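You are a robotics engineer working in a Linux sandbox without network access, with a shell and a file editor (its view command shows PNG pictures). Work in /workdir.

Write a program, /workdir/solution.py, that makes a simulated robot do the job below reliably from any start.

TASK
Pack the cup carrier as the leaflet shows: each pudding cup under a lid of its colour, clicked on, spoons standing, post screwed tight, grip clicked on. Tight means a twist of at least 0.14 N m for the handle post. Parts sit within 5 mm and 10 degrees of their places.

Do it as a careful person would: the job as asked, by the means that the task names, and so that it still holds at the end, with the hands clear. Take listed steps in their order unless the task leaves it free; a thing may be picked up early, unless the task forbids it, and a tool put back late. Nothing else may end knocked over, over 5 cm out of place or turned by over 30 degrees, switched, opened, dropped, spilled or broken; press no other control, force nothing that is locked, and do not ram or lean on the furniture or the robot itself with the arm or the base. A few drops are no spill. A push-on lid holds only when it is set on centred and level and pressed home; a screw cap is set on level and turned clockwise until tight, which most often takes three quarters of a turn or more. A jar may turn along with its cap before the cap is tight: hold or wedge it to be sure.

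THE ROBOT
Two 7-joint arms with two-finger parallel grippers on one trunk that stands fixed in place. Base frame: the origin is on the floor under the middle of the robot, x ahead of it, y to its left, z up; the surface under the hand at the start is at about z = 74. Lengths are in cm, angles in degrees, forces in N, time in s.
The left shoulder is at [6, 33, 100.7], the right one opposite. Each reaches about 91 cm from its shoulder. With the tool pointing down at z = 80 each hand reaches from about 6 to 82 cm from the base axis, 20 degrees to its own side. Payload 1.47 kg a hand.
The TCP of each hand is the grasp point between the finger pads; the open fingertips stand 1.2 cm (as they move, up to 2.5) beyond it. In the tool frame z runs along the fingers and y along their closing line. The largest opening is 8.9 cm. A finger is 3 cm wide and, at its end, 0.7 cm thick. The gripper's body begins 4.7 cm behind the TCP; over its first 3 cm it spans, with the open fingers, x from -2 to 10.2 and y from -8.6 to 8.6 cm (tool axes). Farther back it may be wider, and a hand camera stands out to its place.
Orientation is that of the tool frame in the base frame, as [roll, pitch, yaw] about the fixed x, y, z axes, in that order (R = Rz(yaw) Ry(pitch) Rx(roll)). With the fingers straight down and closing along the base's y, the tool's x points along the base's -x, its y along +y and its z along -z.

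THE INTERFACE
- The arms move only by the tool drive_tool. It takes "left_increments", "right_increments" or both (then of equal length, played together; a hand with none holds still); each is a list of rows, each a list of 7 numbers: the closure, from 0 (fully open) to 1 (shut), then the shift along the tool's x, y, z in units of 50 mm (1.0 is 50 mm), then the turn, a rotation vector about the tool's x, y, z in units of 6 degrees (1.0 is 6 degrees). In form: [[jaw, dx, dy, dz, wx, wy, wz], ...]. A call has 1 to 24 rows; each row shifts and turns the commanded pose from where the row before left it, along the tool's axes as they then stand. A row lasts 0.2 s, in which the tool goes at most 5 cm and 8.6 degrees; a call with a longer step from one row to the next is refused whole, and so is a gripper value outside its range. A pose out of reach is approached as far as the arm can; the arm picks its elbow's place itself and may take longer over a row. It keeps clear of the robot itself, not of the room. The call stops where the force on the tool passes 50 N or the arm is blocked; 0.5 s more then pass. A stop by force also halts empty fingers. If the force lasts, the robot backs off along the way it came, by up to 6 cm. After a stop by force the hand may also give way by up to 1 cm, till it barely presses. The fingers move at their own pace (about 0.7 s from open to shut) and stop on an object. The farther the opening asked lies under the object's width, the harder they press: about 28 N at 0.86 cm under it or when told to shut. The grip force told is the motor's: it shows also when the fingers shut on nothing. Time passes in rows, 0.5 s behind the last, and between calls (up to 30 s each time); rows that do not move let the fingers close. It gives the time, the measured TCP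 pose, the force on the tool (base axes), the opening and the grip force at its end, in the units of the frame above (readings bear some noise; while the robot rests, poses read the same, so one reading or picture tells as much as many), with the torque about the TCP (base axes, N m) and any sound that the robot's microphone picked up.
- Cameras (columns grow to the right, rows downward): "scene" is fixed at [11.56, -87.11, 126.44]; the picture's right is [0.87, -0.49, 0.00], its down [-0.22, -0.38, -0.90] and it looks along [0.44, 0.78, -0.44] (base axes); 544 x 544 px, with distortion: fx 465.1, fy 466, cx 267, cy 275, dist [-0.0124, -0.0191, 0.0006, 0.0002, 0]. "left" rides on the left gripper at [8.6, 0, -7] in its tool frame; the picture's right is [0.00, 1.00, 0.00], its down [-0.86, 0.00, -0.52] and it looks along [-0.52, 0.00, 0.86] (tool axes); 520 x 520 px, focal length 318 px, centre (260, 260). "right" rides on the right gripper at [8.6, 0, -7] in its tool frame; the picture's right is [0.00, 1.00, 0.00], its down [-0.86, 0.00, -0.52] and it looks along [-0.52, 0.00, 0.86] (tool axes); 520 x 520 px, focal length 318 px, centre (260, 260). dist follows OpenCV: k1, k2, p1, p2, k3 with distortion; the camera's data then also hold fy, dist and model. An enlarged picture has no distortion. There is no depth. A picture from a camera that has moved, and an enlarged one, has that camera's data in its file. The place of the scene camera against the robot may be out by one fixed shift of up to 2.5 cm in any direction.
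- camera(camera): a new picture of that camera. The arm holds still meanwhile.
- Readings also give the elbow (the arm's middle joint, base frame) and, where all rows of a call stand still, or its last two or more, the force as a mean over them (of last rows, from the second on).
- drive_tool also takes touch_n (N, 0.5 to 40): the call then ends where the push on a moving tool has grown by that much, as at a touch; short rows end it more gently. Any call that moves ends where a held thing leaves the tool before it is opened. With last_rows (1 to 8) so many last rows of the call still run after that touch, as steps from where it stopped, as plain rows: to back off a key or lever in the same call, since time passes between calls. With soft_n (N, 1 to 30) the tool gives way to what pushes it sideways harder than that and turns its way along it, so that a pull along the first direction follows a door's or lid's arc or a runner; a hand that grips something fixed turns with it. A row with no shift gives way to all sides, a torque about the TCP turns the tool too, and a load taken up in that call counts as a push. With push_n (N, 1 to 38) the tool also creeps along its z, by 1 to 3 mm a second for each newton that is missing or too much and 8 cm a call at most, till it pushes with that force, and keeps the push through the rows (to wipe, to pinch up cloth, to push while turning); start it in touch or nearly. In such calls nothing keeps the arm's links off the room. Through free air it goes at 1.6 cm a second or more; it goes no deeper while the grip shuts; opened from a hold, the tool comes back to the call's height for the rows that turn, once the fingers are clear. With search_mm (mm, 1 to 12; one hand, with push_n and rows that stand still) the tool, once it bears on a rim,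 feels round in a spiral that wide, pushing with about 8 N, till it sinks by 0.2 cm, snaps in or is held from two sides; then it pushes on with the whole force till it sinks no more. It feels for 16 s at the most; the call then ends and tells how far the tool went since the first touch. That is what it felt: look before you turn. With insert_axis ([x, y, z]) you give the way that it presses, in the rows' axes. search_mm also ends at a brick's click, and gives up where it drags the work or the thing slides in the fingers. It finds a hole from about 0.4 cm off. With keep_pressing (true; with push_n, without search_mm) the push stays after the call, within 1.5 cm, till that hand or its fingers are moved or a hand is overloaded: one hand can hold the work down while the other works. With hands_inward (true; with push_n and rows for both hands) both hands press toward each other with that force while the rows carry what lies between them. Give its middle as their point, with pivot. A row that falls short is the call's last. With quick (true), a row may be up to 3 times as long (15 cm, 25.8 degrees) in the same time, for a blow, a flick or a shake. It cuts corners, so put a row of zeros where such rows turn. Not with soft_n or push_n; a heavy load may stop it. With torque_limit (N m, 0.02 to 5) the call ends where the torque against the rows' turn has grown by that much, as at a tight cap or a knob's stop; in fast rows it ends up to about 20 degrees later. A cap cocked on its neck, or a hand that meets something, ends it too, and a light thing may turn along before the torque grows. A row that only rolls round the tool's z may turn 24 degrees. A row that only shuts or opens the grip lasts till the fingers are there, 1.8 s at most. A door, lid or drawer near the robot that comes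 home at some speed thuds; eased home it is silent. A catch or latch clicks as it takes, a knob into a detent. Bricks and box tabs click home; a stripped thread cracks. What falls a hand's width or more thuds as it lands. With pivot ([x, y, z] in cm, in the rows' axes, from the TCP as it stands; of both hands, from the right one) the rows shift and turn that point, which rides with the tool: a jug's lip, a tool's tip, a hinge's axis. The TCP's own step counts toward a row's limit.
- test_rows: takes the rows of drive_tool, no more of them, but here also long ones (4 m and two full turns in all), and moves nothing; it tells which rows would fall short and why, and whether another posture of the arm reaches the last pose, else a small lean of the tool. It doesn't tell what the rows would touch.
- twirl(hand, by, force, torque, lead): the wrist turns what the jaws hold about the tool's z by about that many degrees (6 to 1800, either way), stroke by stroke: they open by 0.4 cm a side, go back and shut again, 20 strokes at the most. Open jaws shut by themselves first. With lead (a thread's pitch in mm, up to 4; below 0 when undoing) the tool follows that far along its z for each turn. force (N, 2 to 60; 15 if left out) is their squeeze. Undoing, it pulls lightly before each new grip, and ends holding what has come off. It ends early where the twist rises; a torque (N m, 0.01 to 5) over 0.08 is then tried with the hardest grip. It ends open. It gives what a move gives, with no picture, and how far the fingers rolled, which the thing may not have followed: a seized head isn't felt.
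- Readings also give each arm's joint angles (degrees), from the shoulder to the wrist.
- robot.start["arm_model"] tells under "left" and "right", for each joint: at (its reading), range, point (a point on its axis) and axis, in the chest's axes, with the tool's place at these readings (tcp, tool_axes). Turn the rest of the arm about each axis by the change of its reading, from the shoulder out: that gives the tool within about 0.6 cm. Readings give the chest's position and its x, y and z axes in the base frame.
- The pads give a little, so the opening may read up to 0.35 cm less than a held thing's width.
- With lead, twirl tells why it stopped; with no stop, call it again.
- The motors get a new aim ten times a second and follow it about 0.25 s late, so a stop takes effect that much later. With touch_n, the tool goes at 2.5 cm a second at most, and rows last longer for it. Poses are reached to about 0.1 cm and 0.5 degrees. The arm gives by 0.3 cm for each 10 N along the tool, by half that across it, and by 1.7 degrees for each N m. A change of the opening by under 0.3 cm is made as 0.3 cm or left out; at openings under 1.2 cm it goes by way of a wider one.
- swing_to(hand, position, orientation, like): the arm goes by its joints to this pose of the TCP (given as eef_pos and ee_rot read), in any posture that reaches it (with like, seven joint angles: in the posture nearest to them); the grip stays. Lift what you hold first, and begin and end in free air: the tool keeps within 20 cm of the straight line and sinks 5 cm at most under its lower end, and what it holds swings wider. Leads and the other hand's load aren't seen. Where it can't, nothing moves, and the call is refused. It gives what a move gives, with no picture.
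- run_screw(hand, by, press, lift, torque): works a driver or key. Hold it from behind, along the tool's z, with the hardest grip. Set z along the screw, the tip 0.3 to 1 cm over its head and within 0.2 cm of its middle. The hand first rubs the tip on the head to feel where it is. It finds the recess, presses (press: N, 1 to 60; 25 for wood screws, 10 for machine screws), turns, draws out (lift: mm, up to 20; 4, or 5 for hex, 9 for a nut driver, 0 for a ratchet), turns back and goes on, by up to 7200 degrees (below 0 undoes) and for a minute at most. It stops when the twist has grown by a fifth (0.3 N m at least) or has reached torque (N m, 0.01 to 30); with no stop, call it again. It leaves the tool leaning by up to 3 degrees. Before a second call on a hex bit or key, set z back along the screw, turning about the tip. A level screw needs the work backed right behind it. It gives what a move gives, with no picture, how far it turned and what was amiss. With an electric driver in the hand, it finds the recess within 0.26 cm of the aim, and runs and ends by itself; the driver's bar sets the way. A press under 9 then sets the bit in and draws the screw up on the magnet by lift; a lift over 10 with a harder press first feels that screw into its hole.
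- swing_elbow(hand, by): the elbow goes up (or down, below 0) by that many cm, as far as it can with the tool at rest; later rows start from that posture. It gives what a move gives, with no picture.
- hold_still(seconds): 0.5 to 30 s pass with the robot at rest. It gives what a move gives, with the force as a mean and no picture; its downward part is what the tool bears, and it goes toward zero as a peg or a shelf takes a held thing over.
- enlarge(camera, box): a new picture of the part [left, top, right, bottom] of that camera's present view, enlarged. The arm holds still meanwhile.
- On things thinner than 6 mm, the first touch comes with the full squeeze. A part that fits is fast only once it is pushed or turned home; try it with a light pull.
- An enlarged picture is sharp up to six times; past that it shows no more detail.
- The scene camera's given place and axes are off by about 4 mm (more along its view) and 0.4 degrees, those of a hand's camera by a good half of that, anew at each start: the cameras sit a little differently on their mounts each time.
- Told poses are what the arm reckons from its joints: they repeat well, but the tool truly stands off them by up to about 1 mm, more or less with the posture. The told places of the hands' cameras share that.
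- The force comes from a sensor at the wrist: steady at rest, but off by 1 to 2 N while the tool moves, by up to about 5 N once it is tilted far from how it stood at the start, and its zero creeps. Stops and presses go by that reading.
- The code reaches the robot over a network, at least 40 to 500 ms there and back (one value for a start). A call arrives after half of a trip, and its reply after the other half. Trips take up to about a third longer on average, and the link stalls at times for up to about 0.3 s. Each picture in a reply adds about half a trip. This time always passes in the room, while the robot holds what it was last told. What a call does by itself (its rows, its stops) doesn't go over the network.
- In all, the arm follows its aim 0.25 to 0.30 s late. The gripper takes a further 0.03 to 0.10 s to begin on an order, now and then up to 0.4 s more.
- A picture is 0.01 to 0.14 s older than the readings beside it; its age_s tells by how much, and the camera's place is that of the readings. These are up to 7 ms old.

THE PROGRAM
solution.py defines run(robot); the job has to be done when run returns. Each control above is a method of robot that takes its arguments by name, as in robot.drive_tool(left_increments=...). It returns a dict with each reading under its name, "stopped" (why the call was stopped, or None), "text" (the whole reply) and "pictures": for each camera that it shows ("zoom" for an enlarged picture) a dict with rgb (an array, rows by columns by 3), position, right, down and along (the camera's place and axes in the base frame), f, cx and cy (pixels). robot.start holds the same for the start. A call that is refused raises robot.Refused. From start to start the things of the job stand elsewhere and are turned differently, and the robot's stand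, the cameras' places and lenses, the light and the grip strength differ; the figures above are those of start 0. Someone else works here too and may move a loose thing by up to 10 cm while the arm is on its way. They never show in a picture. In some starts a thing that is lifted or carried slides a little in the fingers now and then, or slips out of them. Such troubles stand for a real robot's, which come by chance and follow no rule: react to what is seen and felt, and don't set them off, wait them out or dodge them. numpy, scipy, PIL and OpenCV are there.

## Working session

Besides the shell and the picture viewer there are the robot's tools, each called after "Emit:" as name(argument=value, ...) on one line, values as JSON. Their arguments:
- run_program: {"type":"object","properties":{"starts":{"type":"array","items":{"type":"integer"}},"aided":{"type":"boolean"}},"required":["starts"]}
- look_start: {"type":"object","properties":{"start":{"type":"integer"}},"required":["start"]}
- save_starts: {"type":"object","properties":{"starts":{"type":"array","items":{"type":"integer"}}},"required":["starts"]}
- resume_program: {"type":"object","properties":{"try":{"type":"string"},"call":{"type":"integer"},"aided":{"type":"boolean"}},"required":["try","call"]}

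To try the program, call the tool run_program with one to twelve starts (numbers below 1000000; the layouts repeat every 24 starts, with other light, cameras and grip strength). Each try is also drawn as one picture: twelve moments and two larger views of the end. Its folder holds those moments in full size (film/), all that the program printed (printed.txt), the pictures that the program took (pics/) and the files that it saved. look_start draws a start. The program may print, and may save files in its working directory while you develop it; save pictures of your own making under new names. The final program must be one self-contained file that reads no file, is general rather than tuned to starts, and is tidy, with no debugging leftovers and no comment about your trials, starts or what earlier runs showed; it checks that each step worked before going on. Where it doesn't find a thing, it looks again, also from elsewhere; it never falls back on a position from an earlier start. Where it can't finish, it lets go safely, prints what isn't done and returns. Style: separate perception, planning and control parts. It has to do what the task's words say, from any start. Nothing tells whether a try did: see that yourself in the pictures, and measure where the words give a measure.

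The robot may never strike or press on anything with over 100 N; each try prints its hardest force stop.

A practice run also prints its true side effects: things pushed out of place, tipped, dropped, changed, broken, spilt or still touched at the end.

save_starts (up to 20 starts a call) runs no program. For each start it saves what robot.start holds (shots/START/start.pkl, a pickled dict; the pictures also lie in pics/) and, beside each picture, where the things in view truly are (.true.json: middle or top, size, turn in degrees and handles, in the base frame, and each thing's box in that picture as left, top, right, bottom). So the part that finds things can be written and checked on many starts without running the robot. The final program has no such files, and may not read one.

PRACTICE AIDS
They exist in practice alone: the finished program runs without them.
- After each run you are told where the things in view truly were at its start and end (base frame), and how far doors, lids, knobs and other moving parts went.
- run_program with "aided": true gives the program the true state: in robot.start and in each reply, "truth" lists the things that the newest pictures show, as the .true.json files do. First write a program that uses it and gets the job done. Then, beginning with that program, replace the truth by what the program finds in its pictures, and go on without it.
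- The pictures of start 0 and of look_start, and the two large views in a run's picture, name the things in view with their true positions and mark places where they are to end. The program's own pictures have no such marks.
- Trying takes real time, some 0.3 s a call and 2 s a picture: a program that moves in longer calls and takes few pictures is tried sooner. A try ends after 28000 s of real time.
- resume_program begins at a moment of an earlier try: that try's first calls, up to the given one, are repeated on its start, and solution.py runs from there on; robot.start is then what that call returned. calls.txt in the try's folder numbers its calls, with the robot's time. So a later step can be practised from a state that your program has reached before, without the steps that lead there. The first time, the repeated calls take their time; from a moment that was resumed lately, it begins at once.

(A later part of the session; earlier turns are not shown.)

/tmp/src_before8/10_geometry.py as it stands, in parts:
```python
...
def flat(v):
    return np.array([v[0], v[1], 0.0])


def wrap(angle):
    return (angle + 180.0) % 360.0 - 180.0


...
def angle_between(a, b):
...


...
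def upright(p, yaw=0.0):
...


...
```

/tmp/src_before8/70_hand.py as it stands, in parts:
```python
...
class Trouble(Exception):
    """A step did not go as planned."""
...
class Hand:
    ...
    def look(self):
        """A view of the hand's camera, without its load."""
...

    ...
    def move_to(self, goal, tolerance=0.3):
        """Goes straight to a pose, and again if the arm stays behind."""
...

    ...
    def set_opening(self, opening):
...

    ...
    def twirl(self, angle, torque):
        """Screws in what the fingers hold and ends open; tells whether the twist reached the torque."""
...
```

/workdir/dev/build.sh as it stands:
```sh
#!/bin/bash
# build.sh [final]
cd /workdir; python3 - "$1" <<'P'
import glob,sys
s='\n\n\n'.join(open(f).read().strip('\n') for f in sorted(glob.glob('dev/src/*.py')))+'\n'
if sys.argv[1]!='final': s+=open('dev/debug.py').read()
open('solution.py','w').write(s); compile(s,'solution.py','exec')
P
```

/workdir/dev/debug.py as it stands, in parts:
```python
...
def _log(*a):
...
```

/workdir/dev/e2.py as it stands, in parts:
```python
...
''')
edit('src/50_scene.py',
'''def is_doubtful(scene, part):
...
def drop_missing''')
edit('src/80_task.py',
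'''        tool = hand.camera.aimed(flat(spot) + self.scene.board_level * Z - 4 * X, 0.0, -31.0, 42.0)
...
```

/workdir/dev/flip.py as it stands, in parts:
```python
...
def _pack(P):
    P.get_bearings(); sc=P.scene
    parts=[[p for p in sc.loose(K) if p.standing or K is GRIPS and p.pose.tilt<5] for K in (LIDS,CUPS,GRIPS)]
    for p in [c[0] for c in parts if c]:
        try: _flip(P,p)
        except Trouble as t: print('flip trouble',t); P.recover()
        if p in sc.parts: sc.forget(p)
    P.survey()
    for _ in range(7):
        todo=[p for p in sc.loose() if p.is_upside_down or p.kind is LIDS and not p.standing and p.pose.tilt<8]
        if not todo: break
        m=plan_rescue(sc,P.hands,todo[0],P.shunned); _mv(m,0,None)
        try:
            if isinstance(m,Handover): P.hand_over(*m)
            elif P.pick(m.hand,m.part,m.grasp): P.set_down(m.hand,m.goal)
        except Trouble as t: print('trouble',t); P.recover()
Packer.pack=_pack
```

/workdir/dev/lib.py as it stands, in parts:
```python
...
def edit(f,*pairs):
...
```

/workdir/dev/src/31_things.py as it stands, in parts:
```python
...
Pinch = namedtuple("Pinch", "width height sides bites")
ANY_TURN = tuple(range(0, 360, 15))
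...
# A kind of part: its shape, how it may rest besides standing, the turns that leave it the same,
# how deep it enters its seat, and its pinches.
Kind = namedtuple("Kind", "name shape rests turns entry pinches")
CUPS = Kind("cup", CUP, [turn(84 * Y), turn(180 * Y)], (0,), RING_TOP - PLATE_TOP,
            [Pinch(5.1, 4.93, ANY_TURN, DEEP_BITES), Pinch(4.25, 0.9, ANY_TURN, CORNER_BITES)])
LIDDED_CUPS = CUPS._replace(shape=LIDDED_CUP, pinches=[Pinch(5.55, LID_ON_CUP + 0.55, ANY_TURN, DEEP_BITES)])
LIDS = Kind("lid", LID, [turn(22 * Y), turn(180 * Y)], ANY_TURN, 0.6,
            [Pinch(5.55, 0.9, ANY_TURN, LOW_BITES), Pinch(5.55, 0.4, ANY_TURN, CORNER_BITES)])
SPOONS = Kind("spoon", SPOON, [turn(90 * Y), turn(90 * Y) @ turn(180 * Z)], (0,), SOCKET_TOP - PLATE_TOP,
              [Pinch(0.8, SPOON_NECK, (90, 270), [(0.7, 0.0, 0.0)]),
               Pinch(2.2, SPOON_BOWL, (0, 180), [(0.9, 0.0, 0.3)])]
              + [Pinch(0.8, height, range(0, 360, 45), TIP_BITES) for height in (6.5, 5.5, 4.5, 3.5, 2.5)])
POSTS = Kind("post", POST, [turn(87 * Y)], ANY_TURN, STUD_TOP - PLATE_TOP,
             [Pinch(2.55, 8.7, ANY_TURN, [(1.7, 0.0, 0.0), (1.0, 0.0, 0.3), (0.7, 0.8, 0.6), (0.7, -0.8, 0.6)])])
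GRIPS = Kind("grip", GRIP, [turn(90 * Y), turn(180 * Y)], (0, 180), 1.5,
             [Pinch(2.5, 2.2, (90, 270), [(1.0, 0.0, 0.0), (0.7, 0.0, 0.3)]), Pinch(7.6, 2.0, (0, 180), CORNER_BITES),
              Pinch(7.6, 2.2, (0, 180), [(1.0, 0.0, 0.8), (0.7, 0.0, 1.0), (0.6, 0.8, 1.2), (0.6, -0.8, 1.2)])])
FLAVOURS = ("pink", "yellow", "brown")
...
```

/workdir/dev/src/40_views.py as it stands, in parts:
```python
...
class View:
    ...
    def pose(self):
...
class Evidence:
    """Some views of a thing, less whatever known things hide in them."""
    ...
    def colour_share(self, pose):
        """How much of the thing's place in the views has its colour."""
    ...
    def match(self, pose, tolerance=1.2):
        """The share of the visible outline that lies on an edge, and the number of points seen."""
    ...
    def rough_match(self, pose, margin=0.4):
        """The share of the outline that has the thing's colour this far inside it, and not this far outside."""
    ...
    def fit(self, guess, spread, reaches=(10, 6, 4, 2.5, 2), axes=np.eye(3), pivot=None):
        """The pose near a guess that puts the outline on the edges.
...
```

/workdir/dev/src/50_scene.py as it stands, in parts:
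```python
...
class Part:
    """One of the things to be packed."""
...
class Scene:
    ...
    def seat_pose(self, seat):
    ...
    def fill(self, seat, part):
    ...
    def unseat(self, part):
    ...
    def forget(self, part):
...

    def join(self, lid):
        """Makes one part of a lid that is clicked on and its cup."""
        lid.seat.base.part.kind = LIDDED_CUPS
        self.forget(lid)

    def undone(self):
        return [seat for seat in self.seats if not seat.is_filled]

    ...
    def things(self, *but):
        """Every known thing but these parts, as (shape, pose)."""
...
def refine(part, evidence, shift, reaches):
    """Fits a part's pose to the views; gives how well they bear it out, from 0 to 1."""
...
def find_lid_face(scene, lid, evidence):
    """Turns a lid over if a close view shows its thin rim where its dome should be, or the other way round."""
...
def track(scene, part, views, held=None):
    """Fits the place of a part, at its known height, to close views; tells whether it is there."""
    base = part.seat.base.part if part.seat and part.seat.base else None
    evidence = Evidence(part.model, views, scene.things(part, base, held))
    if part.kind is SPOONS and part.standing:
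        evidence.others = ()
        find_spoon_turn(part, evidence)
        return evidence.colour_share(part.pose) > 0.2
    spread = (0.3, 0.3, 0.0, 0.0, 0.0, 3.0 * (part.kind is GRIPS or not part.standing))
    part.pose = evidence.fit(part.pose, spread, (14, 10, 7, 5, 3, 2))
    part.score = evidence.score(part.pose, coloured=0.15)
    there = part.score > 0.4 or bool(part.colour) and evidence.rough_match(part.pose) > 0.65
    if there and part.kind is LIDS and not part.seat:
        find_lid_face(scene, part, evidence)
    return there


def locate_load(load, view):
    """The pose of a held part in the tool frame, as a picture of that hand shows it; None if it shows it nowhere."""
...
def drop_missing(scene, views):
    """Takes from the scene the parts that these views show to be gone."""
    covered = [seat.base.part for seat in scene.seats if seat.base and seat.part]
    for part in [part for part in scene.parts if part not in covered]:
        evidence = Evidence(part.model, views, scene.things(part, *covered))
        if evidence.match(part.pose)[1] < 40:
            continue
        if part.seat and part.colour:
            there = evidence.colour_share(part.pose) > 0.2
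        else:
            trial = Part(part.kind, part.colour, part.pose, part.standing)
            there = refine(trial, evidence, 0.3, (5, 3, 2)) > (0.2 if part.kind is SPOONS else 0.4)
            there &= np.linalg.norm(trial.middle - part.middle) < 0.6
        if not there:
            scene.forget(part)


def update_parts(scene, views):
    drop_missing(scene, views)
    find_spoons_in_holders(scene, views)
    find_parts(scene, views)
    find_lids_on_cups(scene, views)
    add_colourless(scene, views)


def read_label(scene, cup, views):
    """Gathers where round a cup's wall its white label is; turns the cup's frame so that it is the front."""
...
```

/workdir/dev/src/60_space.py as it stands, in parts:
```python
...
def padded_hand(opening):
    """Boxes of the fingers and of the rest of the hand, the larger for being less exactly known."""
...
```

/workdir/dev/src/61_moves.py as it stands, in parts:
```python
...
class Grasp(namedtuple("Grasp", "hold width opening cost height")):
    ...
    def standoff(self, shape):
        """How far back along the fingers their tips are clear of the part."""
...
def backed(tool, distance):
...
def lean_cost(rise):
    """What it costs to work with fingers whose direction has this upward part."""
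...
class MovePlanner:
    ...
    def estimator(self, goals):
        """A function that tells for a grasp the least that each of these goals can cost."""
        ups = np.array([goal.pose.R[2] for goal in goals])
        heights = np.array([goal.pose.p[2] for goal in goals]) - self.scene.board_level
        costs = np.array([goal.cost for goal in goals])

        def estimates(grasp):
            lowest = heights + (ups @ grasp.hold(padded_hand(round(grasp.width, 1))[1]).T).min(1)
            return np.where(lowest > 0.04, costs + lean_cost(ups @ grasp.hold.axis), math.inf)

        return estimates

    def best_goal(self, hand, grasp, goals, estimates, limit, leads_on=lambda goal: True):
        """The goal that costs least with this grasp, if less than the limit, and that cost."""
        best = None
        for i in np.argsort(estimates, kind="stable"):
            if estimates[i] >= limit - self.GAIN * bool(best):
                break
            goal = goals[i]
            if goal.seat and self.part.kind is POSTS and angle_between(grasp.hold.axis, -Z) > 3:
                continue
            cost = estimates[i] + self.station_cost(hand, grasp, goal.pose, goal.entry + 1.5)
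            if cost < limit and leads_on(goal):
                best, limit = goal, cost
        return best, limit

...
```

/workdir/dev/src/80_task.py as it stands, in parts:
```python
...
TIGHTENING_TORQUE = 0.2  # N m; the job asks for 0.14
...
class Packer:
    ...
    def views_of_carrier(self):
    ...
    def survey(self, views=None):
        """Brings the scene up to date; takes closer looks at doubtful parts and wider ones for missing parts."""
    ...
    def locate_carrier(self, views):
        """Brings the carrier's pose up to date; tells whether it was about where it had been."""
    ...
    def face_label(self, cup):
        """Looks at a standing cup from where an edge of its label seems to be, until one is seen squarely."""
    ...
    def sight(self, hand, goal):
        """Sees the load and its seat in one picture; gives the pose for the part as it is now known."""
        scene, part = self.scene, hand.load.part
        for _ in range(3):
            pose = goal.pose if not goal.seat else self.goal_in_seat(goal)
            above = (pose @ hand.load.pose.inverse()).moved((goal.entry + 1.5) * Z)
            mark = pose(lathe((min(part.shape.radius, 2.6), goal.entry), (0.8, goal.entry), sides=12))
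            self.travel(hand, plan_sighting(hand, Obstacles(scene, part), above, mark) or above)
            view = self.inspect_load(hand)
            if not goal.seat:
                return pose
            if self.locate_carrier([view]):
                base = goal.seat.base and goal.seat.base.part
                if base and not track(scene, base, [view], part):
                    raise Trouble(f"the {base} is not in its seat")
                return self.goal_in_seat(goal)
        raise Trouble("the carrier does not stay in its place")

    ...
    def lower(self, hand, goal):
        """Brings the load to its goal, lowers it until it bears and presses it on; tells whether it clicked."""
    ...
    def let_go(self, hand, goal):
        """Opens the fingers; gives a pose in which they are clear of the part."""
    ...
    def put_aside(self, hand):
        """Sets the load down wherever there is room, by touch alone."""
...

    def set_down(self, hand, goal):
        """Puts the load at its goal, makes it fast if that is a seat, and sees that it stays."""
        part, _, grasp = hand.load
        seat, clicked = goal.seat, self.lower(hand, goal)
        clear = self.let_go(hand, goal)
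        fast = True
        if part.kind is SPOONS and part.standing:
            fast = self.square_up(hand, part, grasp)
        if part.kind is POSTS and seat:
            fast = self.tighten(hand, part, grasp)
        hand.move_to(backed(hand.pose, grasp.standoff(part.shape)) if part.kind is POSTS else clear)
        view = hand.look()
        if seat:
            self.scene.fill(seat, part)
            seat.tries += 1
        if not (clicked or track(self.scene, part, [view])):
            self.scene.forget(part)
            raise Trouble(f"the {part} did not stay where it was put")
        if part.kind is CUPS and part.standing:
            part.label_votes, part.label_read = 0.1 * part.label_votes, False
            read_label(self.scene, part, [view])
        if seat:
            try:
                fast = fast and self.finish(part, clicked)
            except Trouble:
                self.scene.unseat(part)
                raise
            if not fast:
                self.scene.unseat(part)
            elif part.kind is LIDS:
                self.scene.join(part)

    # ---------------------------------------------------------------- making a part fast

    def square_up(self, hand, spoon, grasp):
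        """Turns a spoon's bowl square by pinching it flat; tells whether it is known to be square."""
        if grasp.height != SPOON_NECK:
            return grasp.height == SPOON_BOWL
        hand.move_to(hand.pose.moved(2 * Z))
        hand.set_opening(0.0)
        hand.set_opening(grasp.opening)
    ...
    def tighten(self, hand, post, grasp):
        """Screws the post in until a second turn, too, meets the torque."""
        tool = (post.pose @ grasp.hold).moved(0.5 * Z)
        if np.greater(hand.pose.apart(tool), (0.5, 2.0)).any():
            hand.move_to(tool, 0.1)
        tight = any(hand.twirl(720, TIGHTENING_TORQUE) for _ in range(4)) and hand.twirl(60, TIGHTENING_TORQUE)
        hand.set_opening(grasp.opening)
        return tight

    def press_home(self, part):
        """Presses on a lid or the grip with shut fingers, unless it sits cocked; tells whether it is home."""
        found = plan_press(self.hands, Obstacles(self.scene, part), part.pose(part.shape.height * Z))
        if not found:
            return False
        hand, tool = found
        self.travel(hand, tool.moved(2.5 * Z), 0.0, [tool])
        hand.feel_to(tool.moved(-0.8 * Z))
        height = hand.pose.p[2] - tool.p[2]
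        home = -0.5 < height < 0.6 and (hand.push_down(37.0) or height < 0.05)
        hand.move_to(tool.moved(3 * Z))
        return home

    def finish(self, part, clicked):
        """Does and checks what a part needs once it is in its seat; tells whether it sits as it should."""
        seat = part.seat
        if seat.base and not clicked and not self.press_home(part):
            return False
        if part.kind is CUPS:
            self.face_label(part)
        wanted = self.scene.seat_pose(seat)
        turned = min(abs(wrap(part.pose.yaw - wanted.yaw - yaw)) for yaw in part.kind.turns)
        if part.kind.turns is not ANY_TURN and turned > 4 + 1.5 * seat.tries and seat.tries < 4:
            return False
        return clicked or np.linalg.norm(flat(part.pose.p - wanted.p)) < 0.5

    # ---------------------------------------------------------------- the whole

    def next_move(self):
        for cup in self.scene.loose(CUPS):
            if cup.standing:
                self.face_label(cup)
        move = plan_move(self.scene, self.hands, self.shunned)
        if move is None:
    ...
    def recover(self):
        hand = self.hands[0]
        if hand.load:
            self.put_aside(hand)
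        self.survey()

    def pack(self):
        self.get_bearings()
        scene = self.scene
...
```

```bash
cd /workdir/dev; cat debug.py; cat lib.py | head -80; cat tp.py td.py
```

```text
# ---- development harness (not part of the final file)
import pickle as _pk, sys as _sys, time as _time, traceback as _tb, re as _re
STEPS=(CUPS,LIDS,SPOONS,POSTS,GRIPS)
np.set_printoptions(suppress=True,precision=2,linewidth=200)
class _Rec:
    def __init__(s,robot):
        s._r=robot; s.start=robot.start; s.Refused=robot.Refused; s.n=0; s.truth=None; s.clock=0
        s._f=None if ('replay' in _G) else open('calls.pkl','wb')
        if s._f: _pk.dump({**robot.start,'pictures':{c:{a:b for a,b in p.items() if a!='rgb'} for c,p in robot.start['pictures'].items()}},s._f)
    def __getattr__(s,name):
        def call(**k):
            r=getattr(s._r,name)(**k); s.n+=1
            if r.get('truth') and 'pictures' in r and r['pictures']: s.truth=r['truth']
            s.clock=r.get('clock',s.clock)
            if s._f:
                q={a:b for a,b in r.items() if a in('pictures','stopped','clock') or a.startswith(('left_','right_')) or a=='truth' and name=='camera'}; q['text']='\n'.join(l for l in r['text'].split('\n') if not l.startswith(('left_','right_','chest','clock','truth','  ','{','[')))[:600]
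                if q.get('pictures'): q['pictures']={c:{a:b for a,b in p.items() if a!='rgb'} for c,p in q['pictures'].items()}
                _pk.dump((name,{a:(np.float16(b) if 'incr' in a else b) for a,b in k.items()},q),s._f); s._f.flush()
            if name not in('camera','test_rows'):
                t=[l for l in r['text'].split('\n') if l.startswith(('heard','stopped','fingers','row')) or 'reach' in l or 'short' in l]
                t=[l for l in t if 'as much as was asked' not in l]
                if t: _log('    !',' | '.join(t)[:230])
            return r
        return call
_G={}
def _log(*a):
    if 'f' in _G: print('%4d'%_G['r'].n,*a,file=_G['f'],flush=True)
def _true(part,pose):
    T=_G['r'].truth
    if not T: return ''
    m=pose(part.shape.middle); c=[t for t in T if t['name'].split()[-1]==part.kind.name]
    if not c: return ''
    t=min(c,key=lambda t:np.linalg.norm(m-t['centre']))
    if np.linalg.norm(m-t['centre'])>4: return ' [no truth]'
    return ' [err %s tilt %d yawerr %d]'%((m-t['centre']).round(2),t['tilt'],wrap(pose.yaw-t['yaw']-90))
def _P(part): return '%s%s t%.0f y%.0f s%.2f%s'%(part,part.middle.round(1),part.pose.tilt,part.pose.yaw,part.score,'' if part.standing else ' LYING')
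def _wrap(owner,name,after):
    f=owner[name] if isinstance(owner,dict) else getattr(owner,name)
    def g(*a,**k):
        t=_time.process_time(); pre=[getattr(x,'pose',None) for x in a]; r=f(*a,**k); after(r,_time.process_time()-t,pre,*a,**k); return r
    owner.__setitem__(name,g) if isinstance(owner,dict) else setattr(owner,name,g)
def _mv(m,t,pre,*a):
    if not m: return _log('PLAN none %.0fs'%t)
    if isinstance(m,Handover): return _log('PLAN handover',_P(m.part),m.giver.side,'c%.1f/%.1f'%(m.giving.cost,m.taking.cost),m.meeting.p.round(0),'%.0fs'%t)
    if isinstance(m,Slide): return _log('PLAN slide',_P(m.part),m.hand.side,m.shift.round(1),'%.0fs'%t)
    a,b=m.part.pose@m.grasp.hold,m.goal.pose@m.grasp.hold; h=lambda T:'h%.0f l%.0f'%(heading_and_lean(T)[0],heading_and_lean(T)[1][1])
    _log('PLAN',_P(m.part),m.hand.side,'w%.1f/%.1f c%.1f'%m.grasp[1:4],h(a),'->',m.goal.seat or 'stop %s t%.0f'%(m.goal.pose.p.round(0),m.goal.pose.tilt),h(b),'%.0fs clock %d'%(t,_G['r'].clock))
_g=globals()
_wrap(_g,'plan_move',_mv)
_wrap(_g,'track',lambda r,t,pre,sc,p,*a:_log('  track',_P(p),'moved',(p.pose.p-pre[1].p).round(2),'' if r else 'FAILED',_true(p,p.pose)))
def _ll(r,t,pre,load,view):
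    e=Evidence(Model(load.part.shape,load.part.colour),[view]); c=load.part.shape.middle
    if r is None: return _log('  load NOT SEEN')
    _log('  load shift',(r(c)-load.pose(c)).round(2),'rot',turn_of(r.R@load.pose.R.T).round(1),'s%.2f n%d'%e.match(view.tool@r,1.5),_true(load.part,view.tool@r))
_wrap(_g,'locate_load',_ll)
_wrap(_g,'track_carrier',lambda r,t,pre,sc,v,h=None:_log('  carrier',*((r.p.round(2),'y%.1f'%r.yaw,'s%.2f n%d'%Evidence(CARRIER_MODEL,v,sc.things(h)[1:]).match(r,1.5)) if r else ('LOST',))))
_wrap(_g,'calibrate',lambda r,t,pre,v,c:_log('calibrated',r.p,'y%.1f'%r.yaw,*[(c.correction.p.round(2),turn_of(c.correction.R).round(2)) for c in dict.fromkeys(x.camera for x in v)]))
_wrap(_g,'read_label',lambda r,t,pre,sc,c,v:len(v)==1 and _log('  label y%.0f'%c.pose.yaw,_true(c,c.pose)))
_wrap(Hand,'feel_to',lambda r,t,pre,h,g,*a:_log('  feel short %.2f lateral'%r,(h.pose.p-g.p)[:2].round(2),'F',h.force))
def _sv(r,t,pre,s,*a):
    sc=s.scene; _log('SURVEY',[sum(p.kind is K for p in sc.parts) for K in STEPS],'seated',sum(bool(p.seat) for p in sc.parts),'%.0fs'%t,'; '.join(_P(p) for p in sc.parts if not p.seat and (not p.standing or p.kind is GRIPS)))
_wrap(Packer,'survey',_sv)
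_wrap(Hand,'untwist',lambda r,t,pre,h:_log('  untwist',h.side,'-> %.0f'%h.twist))
_wrap(Hand,'can_follow',lambda r,t,pre,h,p:r or _log('  cannot follow',h.side,'twist %.0f'%h.twist))
_wrap(Packer,'press_home',lambda r,t,pre,s,p:_log('  press_home',r))
_wrap(Packer,'finish',lambda r,t,pre,s,p,c:_log('  finish',r,'off',(p.pose.p-s.scene.seat_pose(p.seat).p).round(2)))
_wrap(Scene,'forget',lambda r,t,pre,s,p:_sys._getframe(2).f_code.co_name!='join' and _log('  forget',_P(p)))
def _pp(p): return None if p is None else tuple(p.p.tolist()+turn_of(p.R).tolist())
def _state():
    P=_G['packer']; sc=P.scene
    return dict(carrier=_pp(sc.carrier),board=_pp(sc.board),low=sc.board_low.copy(),high=sc.board_high.copy(),leaflet=_pp(sc.leaflet),holders=[_pp(h) for h in sc.holders],rack=len(sc.rack),
        pattern=_G.setdefault("pat",[s.colour for s in sc.seats[:6]]) if sc.seats else [],cams={h.side:_pp(h.camera.correction) for h in P.hands},first=P.hands[0].side,
        parts=[('lidded' if p.kind is LIDDED_CUPS else p.kind.name,p.colour,_pp(p.pose),p.standing,_G.setdefault("seats",list(sc.seats)).index(p.seat) if p.seat else None,p.label_read) for p in sc.parts])
def _enc(x):
    if isinstance(x,View): return ('view',x.n)
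    if isinstance(x,Load): return ('load',_enc(x.part),_pp(x.pose),(_pp(x.grasp.hold),)+tuple(x.grasp[1:]))
    if isinstance(x,Part): return ('part',_G['packer'].scene.parts.index(x))
    if isinstance(x,Scene): return ('scene',)
    if isinstance(x,Hand): return ('hand',x.side)
    if isinstance(x,Pose): return ('pose',_pp(x))
    if isinstance(x,(list,tuple)): return ('list',[_enc(y) for y in x])
    return ('raw',x)
def _snap(name):
    f=_g[name]
    def g(*a,**k):
        if _G['r']._f:
            try:
                with open('snaps.pkl','ab') as o: _pk.dump((name,_G['r'].n,_state(),[_enc(x) for x in a]),o)
            except Exception as e: _log('snap failed',name,repr(e))
        return f(*a,**k)
    _g[name]=g
for _n in ('track','locate_load','track_carrier','read_label','update_parts','plan_move','calibrate','find_parts','drop_missing','find_board','plan_put_down','find_again'): _snap(_n)
_look=Hand.look_at_load
def _l(s): v=_look(s); v.n=_G['r'].n; return v
Hand.look_at_load=_l
_init=Packer.__init__
def _i(s,robot): _G['packer']=s; _init(s,robot)
Packer.__init__=_i
_run=run
def run(robot,log='log.txt'):
    _G['r']=_Rec(robot); _G['f']=open(log,'w'); out=_sys.stdout; t=_time.time()
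    class Tee:
        def write(s,x):
            if x.strip(): _log('PRINT',x.strip())
            if x.startswith(('Stopped','The carrier','While')): out.write(x[:200]+'\n')
        def flush(s): pass
    _sys.stdout=Tee()
    try: _run(_G['r'])
    except Exception:
        _log('CRASH',_tb.format_exc()); out.write('crash '+_tb.format_exc()[-200:])
        if ('replay' in _G): raise
    finally:
        _sys.stdout=out; _G['r']._f and _G['r']._f.close(); _log('END clock',_G['r'].clock,'real %.0f cpu %.0f'%(_time.time()-t,_time.process_time()))
import glob,sys,pickle,time,os
sys.path.insert(0,'/workdir/dev')
from mont import mont
for _f in sorted(glob.glob('/workdir/dev/src/*.py')): exec(compile(open(_f).read(),_f,'exec'))
STEPS=(CUPS,LIDS,SPOONS,POSTS,GRIPS)
np.set_printoptions(suppress=True,precision=2,linewidth=170)
from tools import loadpic
def draw(view,items,scale=2,crop=None,free=False):
    im=cv2.resize(view.raw[:,:,::-1],None,fx=scale,fy=scale,interpolation=cv2.INTER_CUBIC)
    if free:
        cs,_=cv2.findContours(cv2.resize(view.free.astype('u1'),None,fx=scale,fy=scale,interpolation=0),1,1); cv2.drawContours(im,cs,-1,(255,128,0),1)
    for m,p in items:
        if (p.p-view.pose.p)@view.pose.axis<3: continue
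        for u,v in view.project(p(m.edges(p,view)[0])):
            if abs(u)+abs(v)<3000: cv2.circle(im,(int(((u+.5)*scale-.5)*16),int(((v+.5)*scale-.5)*16)),11,(0,255,0) if m.tint!='teal' else (0,0,255),-1,16,4)
    if crop is not None:
        P,r=crop; u,v=(view.project(P)*scale).astype(int); r=int(r*scale); im=cv2.copyMakeBorder(im,r,r,r,r,0); u=np.clip(u,0,int(520*scale));v=np.clip(v,0,int(520*scale)); im=im[v:v+2*r,u:u+2*r]
    return im
class FakeRobot:
    class Refused(Exception): pass
    def __init__(s,k): s.start=pickle.load(open('/workdir/shots/%d/start.pkl'%k,'rb'))
def _load(f):
    out=[]
    if os.path.exists(f):
        with open(f,'rb') as o:
            while True:
                try: out.append(pickle.load(o))
                except Exception: break
    return out
class Run:
    def __init__(s,name):
        s.dir=sorted(glob.glob('/workdir/runs/'+name))[-1]; s.name=s.dir.split('/')[-1]; s.calls=_load(s.dir+'/calls.pkl'); s.start=s.calls[0]; s.snaps=_load(s.dir+'/snaps.pkl')
        for c,p in s.start['pictures'].items(): p['rgb']=cv2.imread('%s/pics/000_%s.png'%(s.dir,c))[:,:,::-1].copy()
        s.packer=Packer(s); s.hands={h.side:h for h in s.packer.hands}
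    def view(s,n):
        name,k,r=s.calls[n]; side=k['camera']; h=s.hands[side]
        h.read(next((c[2] for c in s.calls[n:0:-1] if c[0]!='camera' and side+'_eef_pos' in c[2]),s.start))
        pic=dict(r['pictures'][side]); pic['rgb']=cv2.imread(picfile(s.dir,n))[:,:,::-1].copy()
        v=View(pic,h.camera,h.pose,round(h.opening,1)); v.n=n; return v
    def shots(s,a=1,b=9999): return [n for n,c in enumerate(s.calls) if n and c[0]=='camera' and a<=n<=b]
    def truth(s,n,part,pose=None):
        T=[t for t in s.calls[n][2].get('truth') or [] if t['name'].split()[-1]==part.kind.name]; m=(pose or part.pose)(part.shape.middle)
        t=min(T,key=lambda t:np.linalg.norm(m-t['centre'])) if T else None
        return t if t and np.linalg.norm(m-t['centre'])<3 else None
    def restore(s,snap):
        name,n,st,args=snap; P=lambda x:x and Pose(x[:3],turn(x[3:])); sc=Scene(P(st['carrier'])); sc.board=P(st['board']); sc.board_low,sc.board_high=st['low'].copy(),st['high'].copy(); sc.leaflet=P(st['leaflet'])
        sc.holders=[P(h) for h in st['holders']]; sc.rack=sc.holders[:st['rack']]; sc.seats=seats_for(st['pattern']) if st['pattern'] else []
        for side,c in st['cams'].items(): s.hands[side].camera.correction=P(c)
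        for k,c,p,standing,seat,lr in st['parts']:
            part=Part(LIDDED_CUPS if k=='lidded' else next(K for K in STEPS if K.name==k),c,P(p),standing); part.label_read=lr; sc.parts.append(part)
            if seat is not None: sc.fill(sc.seats[seat],part)
        def dec(x):
            t=x[0]
            return s.view(x[1]) if t=='view' else Load(dec(x[1]),P(x[2]),Grasp(P(x[3][0]),*x[3][1:])) if t=='load' else sc.parts[x[1]] if t=='part' else sc if t=='scene' else s.hands[x[1]] if t=='hand' else P(x[1]) if t=='pose' else [dec(y) for y in x[1]] if t=='list' else x[1]
        s.scene=s.packer.scene=sc; return [dec(a) for a in args]
    def find(s,name,n=None): return [x for x in s.snaps if x[0]==name and (n is None or x[1]==n)]

def fileview(d,n,hands,opening=8.89):
    f=picfile('/workdir/runs/'+d,n); h=hands['left' if 'left' in f else 'right']; v=View(loadpic(f),h.camera,None,opening); v.tool=v.told@h.camera.mount.inverse(); v.n=n; return v

def picfile(d,n):
    """the picture of call n"""
    cams=[int(l.split()[0]) for l in open(d+'/calls.txt') if l.split()[-1] in('camera','enlarge')]
    return sorted(glob.glob(d+'/pics/*.png'),key=lambda f:int(f.split('/')[-1].split('_')[0]))[3+cams.index(n)]
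def edit(f,*pairs):
    f='/workdir/dev/'+f; s=open(f).read()
    for a,b in zip(pairs[::2],pairs[1::2]):
        if isinstance(a,tuple):
            i=s.index(a[0]); j=s.index(a[1],i) if a[1] else len(s); s=s[:i]+b+s[j:]
        else:
            assert a in s,a; s=s.replace(a,b,1)
    open(f,'w').write(s)
def old(k):
    d=pickle.load(open('/workdir/runs/008_start%d/data.pkl'%k,'rb')); c=pickle.load(open('/workdir/dev/calib.pkl','rb'))[k]; H={h.side:h for h in Packer(FakeRobot(k)).hands}
    H['left'].camera.set_error(c[2]); H['right'].camera.set_error(c[3]); V=[View(s['pic'],H[s['side']].camera,Pose(s['p'],s['R']),round(s['w'],1)) for s in d['shots']]
    sc=Scene(Pose(c[0],c[1])); return sc,[V[i] for i in (0,1,2,6,7,8)]
"""offline planner test on the true layouts"""
from lib import *
import json
def layout(k):
    T={}
    for f in glob.glob(f'/workdir/shots/{k}/pics/*.true.json'):
        for t in json.load(open(f))['things']: T[(t['name'],tuple(np.round(t['centre'],0)))]=t
    T=list(T.values()); sp=np.array([t['centre'] for t in T if 'spoon' in t['name']])
    C=np.array([sp[0,0]-9,sp[:,1].min()-15.5,75.6]); sc=Scene(upright(C)); sc.board_low[:2]=-17.4,-39.9; sc.board_high[:2]=15.35,39.9
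    sc.leaflet=Pose(C+(20,-3,-1.1),turn(29.5*Y)); sc.seats=seats_for('brown yellow pink yellow pink brown'.split())
    for t in T:
        col,*_,n=t['name'].split(); K=dict(cup=CUPS,lid=LIDS,spoon=SPOONS)[n]; c=np.array(t['centre']); R=turn((t['yaw']+90)*Z)
        if t['tilt']>3:
            l=c-C; out=max([(l[0]-15.35,X),(-17.4-l[0],-X),(l[1]-39.9,Y),(-39.9-l[1],-Y)],key=lambda p:p[0])[1]
            R=turn(cross(Z,out)*t['tilt'])@R
        p=Part(K,col,Pose(c-R@K.shape.middle,R),t['tilt']<=3)
        if p.standing: p.pose.p[2]=75.6
        else: p.pose.p[2]+=74-K.shape.lowest(p.pose)
        sc.parts.append(p)
    sc.parts.append(Part(POSTS,None,upright(C+(9,-20,0)),True))
    g=Part(GRIPS,None,Pose(C+(19,-33,-.35),turn(15*Z)@turn(90*Y)),False) if k in(4,10,13) else Part(GRIPS,None,upright(C+(0,-31.5,0),30),True)
    if not any(contact(g,p) for p in sc.parts): sc.parts.append(g)
    sc.rack=[upright(s.pose.p) for s in sc.loose(SPOONS)]; sc.holders=sc.rack+[upright(C+(9,-20,0))]
    return sc
def play(sc,P,until=lambda:False,verbose=False):
    out=[]; n=0
    while sc.undone() and not until() and n<45:
        K=sc.undone()[0].kind
        if not sc.strays() and not any(s.takes(p) for p in sc.loose() for s in sc.undone() if s.kind is K):
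            s=sc.undone()[0]; p=Part(K,s.colour or ('teal' if K is SPOONS else None),sc.seat_pose(s),True); sc.parts.append(p); sc.fill(s,p)
            if K is LIDS: sc.join(p)
            continue
        t=time.time(); m=plan_move(sc,P.hands,[]); t=time.time()-t; n+=1
        if not m: out.append('FAIL %s %.0fs'%([(str(p),p.middle.round().tolist(),round(p.pose.tilt)) for p in (sc.strays() or sc.loose(sc.undone()[0].kind))],t)); break
        if isinstance(m,Slide): out.append('slide %s l%d %.0fs'%(m.shift.round(),heading_and_lean(m.tool)[1][1],t)); m.part.pose=m.part.pose.moved(m.shift); m.part.is_hemmed_in=False; continue
        if isinstance(m,Handover):
            a,b=m.meeting@m.giving.hold,m.meeting@m.taking.hold; f=lambda h,T:'x%s z%s %s'%(T.R[:,0].round(1),T.axis.round(1),np.round(h.arm.posture(T)[:3]))
            m.taker.load=Load(m.part,m.taking.hold.inverse(),m.taking); m.taker.pose=b; g=plan_put_down(sc,m.taker,[]); ob=Obstacles(sc,m.part)
            r=[plan_route(m.giver.arm,ob,(m.part.pose@m.giving.hold).moved(3*Z),None,a,m.giving.width,Load(m.part,m.giving.hold.inverse(),m.giving)),plan_route(m.taker.arm,ob,tool_pose((38,45*m.taker.arm.sign,104),0),None,backed(b,18),m.taking.opening,None),plan_route(m.taker.arm,ob,b,None,(g.pose@m.taking.hold).moved(2*Z),m.taking.width,m.taker.load)]
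            m.taker.load=None
            out.append('\n HANDOVER %s w%.1f/%.1f %s | %s | %s routes %s %.0fs\n'%(m.giver.side,m.giving.width,m.taking.width,m.meeting.p.round(),f(m.giver,a),f(m.taker,b),[bool(x) for x in r],t)); m.part.pose=g.pose; m.part.standing=True; continue
        m.part.is_hemmed_in=False
        K=m.part.kind; a,b=m.part.pose@m.grasp.hold,m.goal.pose@m.grasp.hold; la,lb=(heading_and_lean(x)[1][1] for x in (a,b))
        ob=Obstacles(sc,m.part); ld=Load(m.part,m.grasp.hold.inverse(),m.grasp)
        r=plan_route(m.hand.arm,ob,a.moved((K.entry+1.5)*Z),None,b.moved((m.goal.entry+1.5)*Z),m.grasp.width,ld)
        r2=plan_route(m.hand.arm,Obstacles(sc),tool_pose((38,45*m.hand.arm.sign,104),0),None,backed(a,m.grasp.standoff(K.shape)),m.grasp.opening,None)
        if verbose or not m.goal.seat or max(abs(la),abs(lb))>25 or t>8 or not r or not r2: out.append('%s%s%s %d/%d%s%s%s%s'%(m.hand.side[0].upper(),K.name,'' if m.goal.seat else '>stop%d'%m.goal.pose.tilt,la,lb,'!' if m.grasp.opening-max(1.5,m.grasp.width)<.6 else '',' %.0fs'%t if t>8 else '','' if r else ' NOROUTE','' if r2 else ' NOAPPROACH'))
        if m.hand is not P.hands[0]: P.hands.reverse()
        sc.unseat(m.part); m.part.pose=comes_to_rest(sc,K,m.goal.pose); m.part.standing=m.part.pose.tilt<1; m.part.stops+=not m.goal.seat
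        if m.goal.seat and not (K is SPOONS and m.grasp.height<7):
            sc.fill(m.goal.seat,m.part)
            if K is LIDS: sc.join(m.part)
    return n,out
if __name__=='__main__':
  for k in map(int,sys.argv[1:]):
    sc=layout(k); P=Packer(FakeRobot(k)); T0=time.time(); n,out=play(sc,P)
    print(k,'%d moves %.0fs'%(n,time.time()-T0),', '.join(out),flush=True)
"""offline planner test with dropped parts: td.py CASE..."""
from tp import *
def upto(k,nseats):
    sc=layout(k); P=Packer(FakeRobot(k))
    for s in sc.seats[:nseats]:
        c=[p for p in sc.loose() if s.takes(p)]; c.sort(key=lambda p:p.middle[1])
        p=c[0] if c else Part(s.kind,s.colour or ('teal' if s.kind is SPOONS else None),None,True)
        if not c: sc.parts.append(p)
        p.pose=sc.seat_pose(s); p.standing=True; sc.fill(s,p)
        if s.kind is LIDS: sc.join(p)
    return sc,P
def drop(sc,K,xy,floor,R,colour=None):
    c=[p for p in sc.loose(K) if any(s.takes(p) for s in sc.undone())]
    p=c[0] if c else Part(K,next(s for s in sc.undone() if s.kind is K).colour or ('teal' if K is SPOONS else None),None,False)
    if not c: sc.parts.append(p)
    q=Pose((0,0,0),R); p.pose=q.moved(sc.carrier((*xy,floor))-flat(q(K.shape.middle))-K.shape.lowest(q)*Z); p.standing=False
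    for o in sc.loose():
        if o is not p and contact(p,o)>0: sc.forget(o)
    return p
L=lambda yaw,t=90:turn(yaw*Z)@turn(t*Y)
CASES=dict(
 cup3=(3,5,CUPS,(19.3,29.7),-1.6,L(-8,84)), cup3b=(3,5,CUPS,(19.3,24),-1.6,L(90,84)), cup3c=(3,5,CUPS,(19.3,24),-1.6,L(180,84)),
 cupon=(2,2,CUPS,(-3,-4),2.8,L(40,84)), cupinv=(2,2,CUPS,(-3,22),0,L(40,180)),
 lid4=(8,8,LIDS,(0.1,4.7),0.8,L(0,0)), lid4b=(2,8,LIDS,(0,-4.1),0.8,L(0,0)), lidtop=(2,7,LIDS,(-1,-4),5.82,L(0,0)), lidinv=(2,7,LIDS,(-3,22),0,L(0,180)),
 lidinvtop=(2,7,LIDS,(-4.5,-4),5.82,L(0,180)), lidedge=(2,7,LIDS,(0,-8),0.8,L(0,85)), lidlean=(2,7,LIDS,(-9.5,0),0,L(180,55)),
 sp4=(4,14,SPOONS,(7.0,25.8),0,L(90)), spfree=(2,14,SPOONS,(-4,24),0,L(30)), spfree2=(0,14,SPOONS,(-4,24),0,L(200)), spx=(7,14,SPOONS,(0.8,4.0),0.8,L(180)),
 spy=(7,14,SPOONS,(0.9,-4),0.8,L(90)), sptop=(7,14,SPOONS,(-1,4),6.8,L(40)), spside=(2,14,SPOONS,(-10.2,2),0,L(90)), spback=(2,14,SPOONS,(12,0),0,L(90)),
 post=(2,18,POSTS,(0,-25),0,L(30,87)), post2=(0,18,POSTS,(5,-22),0,L(200,87)), posttop=(2,18,POSTS,(-3,-4),6.8,L(70,87)),
 gripinv=(2,19,GRIPS,(0,-25),0,L(30,180)), griptop=(2,19,GRIPS,(-4,-4),6.8,L(10,90)),
)
CASES.update(cupinvr=(2,2,CUPS,(-3,-28),0,L(40,180)),lidinvr=(2,7,LIDS,(8,-30),0,L(0,168)),cupinvring=(2,2,CUPS,(-4.5,0),2.8,L(40,180)),lidinvring=(2,7,LIDS,(0,4),0.8,L(40,180)))
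for name in sys.argv[1:]:
    k,n,K,xy,fl,R=CASES[name]; sc,P=upto(k,n); p=drop(sc,K,xy,fl,R); T0=time.time()
    n,out=play(sc,P,lambda:p.seat or p not in sc.parts,True)
    print(name,'%d moves %.0fs'%(n,time.time()-T0),', '.join(out),flush=True)
```

```bash
cd /workdir/dev; cp -r src /tmp/src_w8; python3 - <<'P'
from lib import edit
edit('src/31_things.py',
"""# how deep it enters its seat, and its pinches.
Kind = namedtuple("Kind", "name shape rests turns entry pinches")""",
"""# how deep it enters its seat, its pinches, and how far the fingers may lean as they seat it.
Kind = namedtuple("Kind", "name shape rests turns entry pinches lean", defaults=[180.0])""",
"""             [Pinch(2.55, 8.7, ANY_TURN, [(1.7, 0.0, 0.0), (1.0, 0.0, 0.3), (0.7, 0.8, 0.6), (0.7, -0.8, 0.6)])])""",
"""             [Pinch(2.55, 8.7, ANY_TURN, [(1.7, 0.0, 0.0), (1.0, 0.0, 0.3), (0.7, 0.8, 0.6), (0.7, -0.8, 0.6)])], 3.0)""",
"""(0.6, 0.8, 1.2), (0.6, -0.8, 1.2)])])""","""(0.6, 0.8, 1.2), (0.6, -0.8, 1.2)])], 13.0)""")
edit('src/61_moves.py',
"""        costs = np.array([goal.cost for goal in goals])

        def estimates(grasp):
            lowest = heights + (ups @ grasp.hold(padded_hand(round(grasp.width, 1))[1]).T).min(1)
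            return np.where(lowest > 0.04, costs + lean_cost(ups @ grasp.hold.axis), math.inf)
""","""        costs = np.array([goal.cost for goal in goals])
        most_rises = -np.cos(np.radians([self.part.kind.lean if goal.seat else 180.0 for goal in goals]))

        def estimates(grasp):
            lowest = heights + (ups @ grasp.hold(padded_hand(round(grasp.width, 1))[1]).T).min(1)
            rises = ups @ grasp.hold.axis
            return np.where((lowest > 0.04) & (rises <= most_rises), costs + lean_cost(rises), math.inf)
""",
"""            if goal.seat and self.part.kind is POSTS and angle_between(grasp.hold.axis, -Z) > 3:
                continue
""","")
edit('src/50_scene.py',
('    def join(self, lid):','    def undone(self):'),
'''    def fasten(self, seat, part):
        """Notes a part as clicked or screwed on; a lid becomes one part with its cup."""
        self.fill(seat, part)
        part.pose = upright(self.seat_pose(seat).p, part.pose.yaw)
        if part.kind is LIDS:
            seat.base.part.kind = LIDDED_CUPS
            self.forget(part)

''',
"""    part.pose = evidence.fit(part.pose, spread, (14, 10, 7, 5, 3, 2))
    part.score = evidence.score(part.pose, coloured=0.15)
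    there = part.score > 0.4 or bool(part.colour) and evidence.rough_match(part.pose) > 0.65
    if there and part.kind is LIDS and not part.seat:
        find_lid_face(scene, part, evidence)
    return there
""","""    pose = evidence.fit(part.pose, spread, (14, 10, 7, 5, 3, 2))
    score = evidence.score(pose, coloured=0.15)
    if score <= 0.4 and not (part.colour and evidence.rough_match(pose) > 0.65):
        return False
    part.pose, part.score = pose, score
    if part.kind is LIDS and not part.seat:
        find_lid_face(scene, part, evidence)
    return True
""",
("""    covered = [seat.base.part for seat in scene.seats if seat.base and seat.part]""","def update_parts"),
'''    for part in [part for part in scene.parts if part.colour or not part.seat]:
        evidence = Evidence(part.model, views, scene.things(part))
        if evidence.match(part.pose)[1] < 40:
            continue
        if part.seat:
            there = evidence.colour_share(part.pose) > 0.2
        else:
            trial = Part(part.kind, part.colour, part.pose, part.standing)
            there = refine(trial, evidence, 0.3, (5, 3, 2)) > (0.2 if part.kind is SPOONS else 0.4)
            there &= np.linalg.norm(trial.middle - part.middle) < 0.6
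        if not there:
            scene.forget(part)


''',
'''    """Takes from the scene the parts that these views show to be gone."""''',
'''    """Takes from the scene the parts that these views show to be gone; post and grip stay once they are fast."""''')
edit('src/80_task.py',
"""                if base and not track(scene, base, [view], part):
""","""                if base and not track(scene, base, [view], part) and base.kind is not POSTS:
""",
("    def set_down(self, hand, goal):","    # ---------------------------------------------------------------- making a part fast"),
'''    def set_down(self, hand, goal):
        """Puts the load at its goal and sees that it stays; in a seat, also that it is fast or sits as it should."""
        (part, _, grasp), seat = hand.load, goal.seat
        if seat:
            seat.tries += 1
        fast = self.lower(hand, goal)
        clear, in_order = self.let_go(hand, goal), True
        if part.kind is SPOONS and part.standing:
            in_order = self.square_up(hand, part, grasp)
        if part.kind is POSTS and seat:
            in_order = fast = self.tighten(hand, part, grasp)
            clear = backed(hand.pose, grasp.standoff(part.shape))
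        if fast:
            self.scene.fasten(seat, part)
        hand.move_to(clear)
        if not fast:
            self.check_placed(part, seat, hand.look())
            self.accept(part, in_order)

    def check_placed(self, part, seat, view):
        """Sees where a part has come to stand."""
        if seat:
            self.scene.fill(seat, part)
        if not track(self.scene, part, [view]):
            self.scene.forget(part)
            raise Trouble(f"the {part} did not stay where it was put")
        if part.kind is CUPS and part.standing:
            part.label_votes, part.label_read = 0.1 * part.label_votes, False
            read_label(self.scene, part, [view])

    def accept(self, part, in_order):
        """Leaves a part in its seat, if it has one, only if it can be finished there."""
        seat, done = part.seat, False
        try:
            done = seat and in_order and self.finish(part)
        finally:
            if not done:
                self.scene.unseat(part)
        if done and seat.base:
            self.scene.fasten(seat, part)

''',
("        tight = any(hand.twirl(720","    def press_home"),
'''        met = 0
        for _ in range(7):
            if met < 2:
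                met = met + 1 if hand.twirl(60 if met else 720, TIGHTENING_TORQUE) else 0
        hand.set_opening(grasp.opening)
        return met == 2

''',
("    def finish(self, part, clicked):","    # ---------------------------------------------------------------- the whole"),
'''    def finish(self, part):
        """Does and checks what a part needs once it is in its seat; tells whether it sits as it should."""
        seat = part.seat
        if part.kind is CUPS:
            self.face_label(part)
        wanted = self.scene.seat_pose(seat)
        turned = min(abs(wrap(part.pose.yaw - wanted.yaw - yaw)) for yaw in part.kind.turns)
        if part.kind.turns is not ANY_TURN and turned > 4 + 1.5 * seat.tries and seat.tries < 4:
            return False
        return self.press_home(part) if seat.base else np.linalg.norm(flat(part.pose.p - wanted.p)) < 0.5

    def feel_for_grip(self):
        """Presses the grip home if it turns out to have been left on the post; tells whether that is so."""
        scene, seat = self.scene, self.scene.seats[-1]
        if scene.undone() != [seat] or not seat.tries:
            return False
        grip = Part(GRIPS, None, scene.seat_pose(seat), False)
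        scene.parts = [part for part in scene.parts if part.kind is not GRIPS] + [grip]
        scene.fill(seat, grip)
        try:
            self.locate_carrier(self.views_of_carrier())
            self.accept(grip, True)
        finally:
            if not grip.seat: scene.forget(grip)
        return seat.is_filled

''',
"""        if hand.load:
            self.put_aside(hand)
        self.survey()
""","""        if hand.load:
            self.put_aside(hand)
        elif self.feel_for_grip():
            return
        self.survey()
""")
P
grep -n "covered" src/*.py
```

```text
(no output)
```

```bash
cd /workdir/dev; python3 - <<'P'
from lib import edit
edit('src/80_task.py',
"""            if met < 2:
                met = met + 1 if hand.twirl(60 if met else 720, TIGHTENING_TORQUE) else 0
""","""            met = met + 1 if hand.twirl(60 if met else 720, TIGHTENING_TORQUE) else 0
            if met == 2:
                break
""",
("        scene.fill(seat, grip)\n        try:","        return seat.is_filled"),
"""        self.locate_carrier(self.views_of_carrier())
        grip.pose = scene.seat_pose(seat)
        scene.fill(seat, grip)
        self.accept(grip, True)
        if not seat.is_filled:
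            scene.forget(grip)
""")
edit('debug.py',"lambda r,t,pre,s,p,c:_log('  finish'","lambda r,t,pre,s,p:_log('  finish'","!='join'","!='fasten'")
edit('tp.py',"            if K is LIDS: sc.join(p)","            if K is LIDS: sc.fasten(s,p)","if K is LIDS: sc.join(m.part)","if K is LIDS: sc.fasten(m.goal.seat,m.part)")
edit('td.py',"sc.join(p)","sc.fasten(s,p)")
P
python3 - < chk.py | grep -v "unused local"; (python3 - 4 10 < tp.py &  python3 - 13 < tp.py; python3 - griptop gripinv < td.py; wait) 2>&1 | cut -c1-600
```

```text
undefined []
unused ['run']
long [] lines 2576
13 22 moves 17s Lcup>stop0 11/-72, Lcup>stop84 -17/-17, Lcup 36/-48, Rlid -4/-36, Rspoon -29/-29, Rgrip>stop90 -17/-17, Lgrip>stop0 -53/36
4 21 moves 17s Lcup>stop0 0/0, Rgrip>stop90 -11/-11, Lgrip>stop0 -53/36
griptop 4 moves 2s Lgrip>stop90 0/0, Lgrip>stop90 0/0, Lgrip>stop0 -54/36, Rgrip 0/0
gripinv 2 moves 1s 
 HANDOVER right w2.5/7.6 [ 48.   0. 104.] | x[1. 0. 0.] z[-0.  1.  0.] [27. 42. 81.] | x[ 0.  0. -1.] z[ 0. -1. -0.] [27. 48. 84.] routes [True, True, True] 0s
, Lgrip 0/0
10 22 moves 21s Lcup>stop84 -29/-30, Lcup>stop0 11/-72, Rgrip>stop90 -24/-24, Lgrip>stop0 -59/29
```

```bash
cd /workdir/dev; ./build.sh; wc -l ../solution.py
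```

```text
2690 ../solution.py
```

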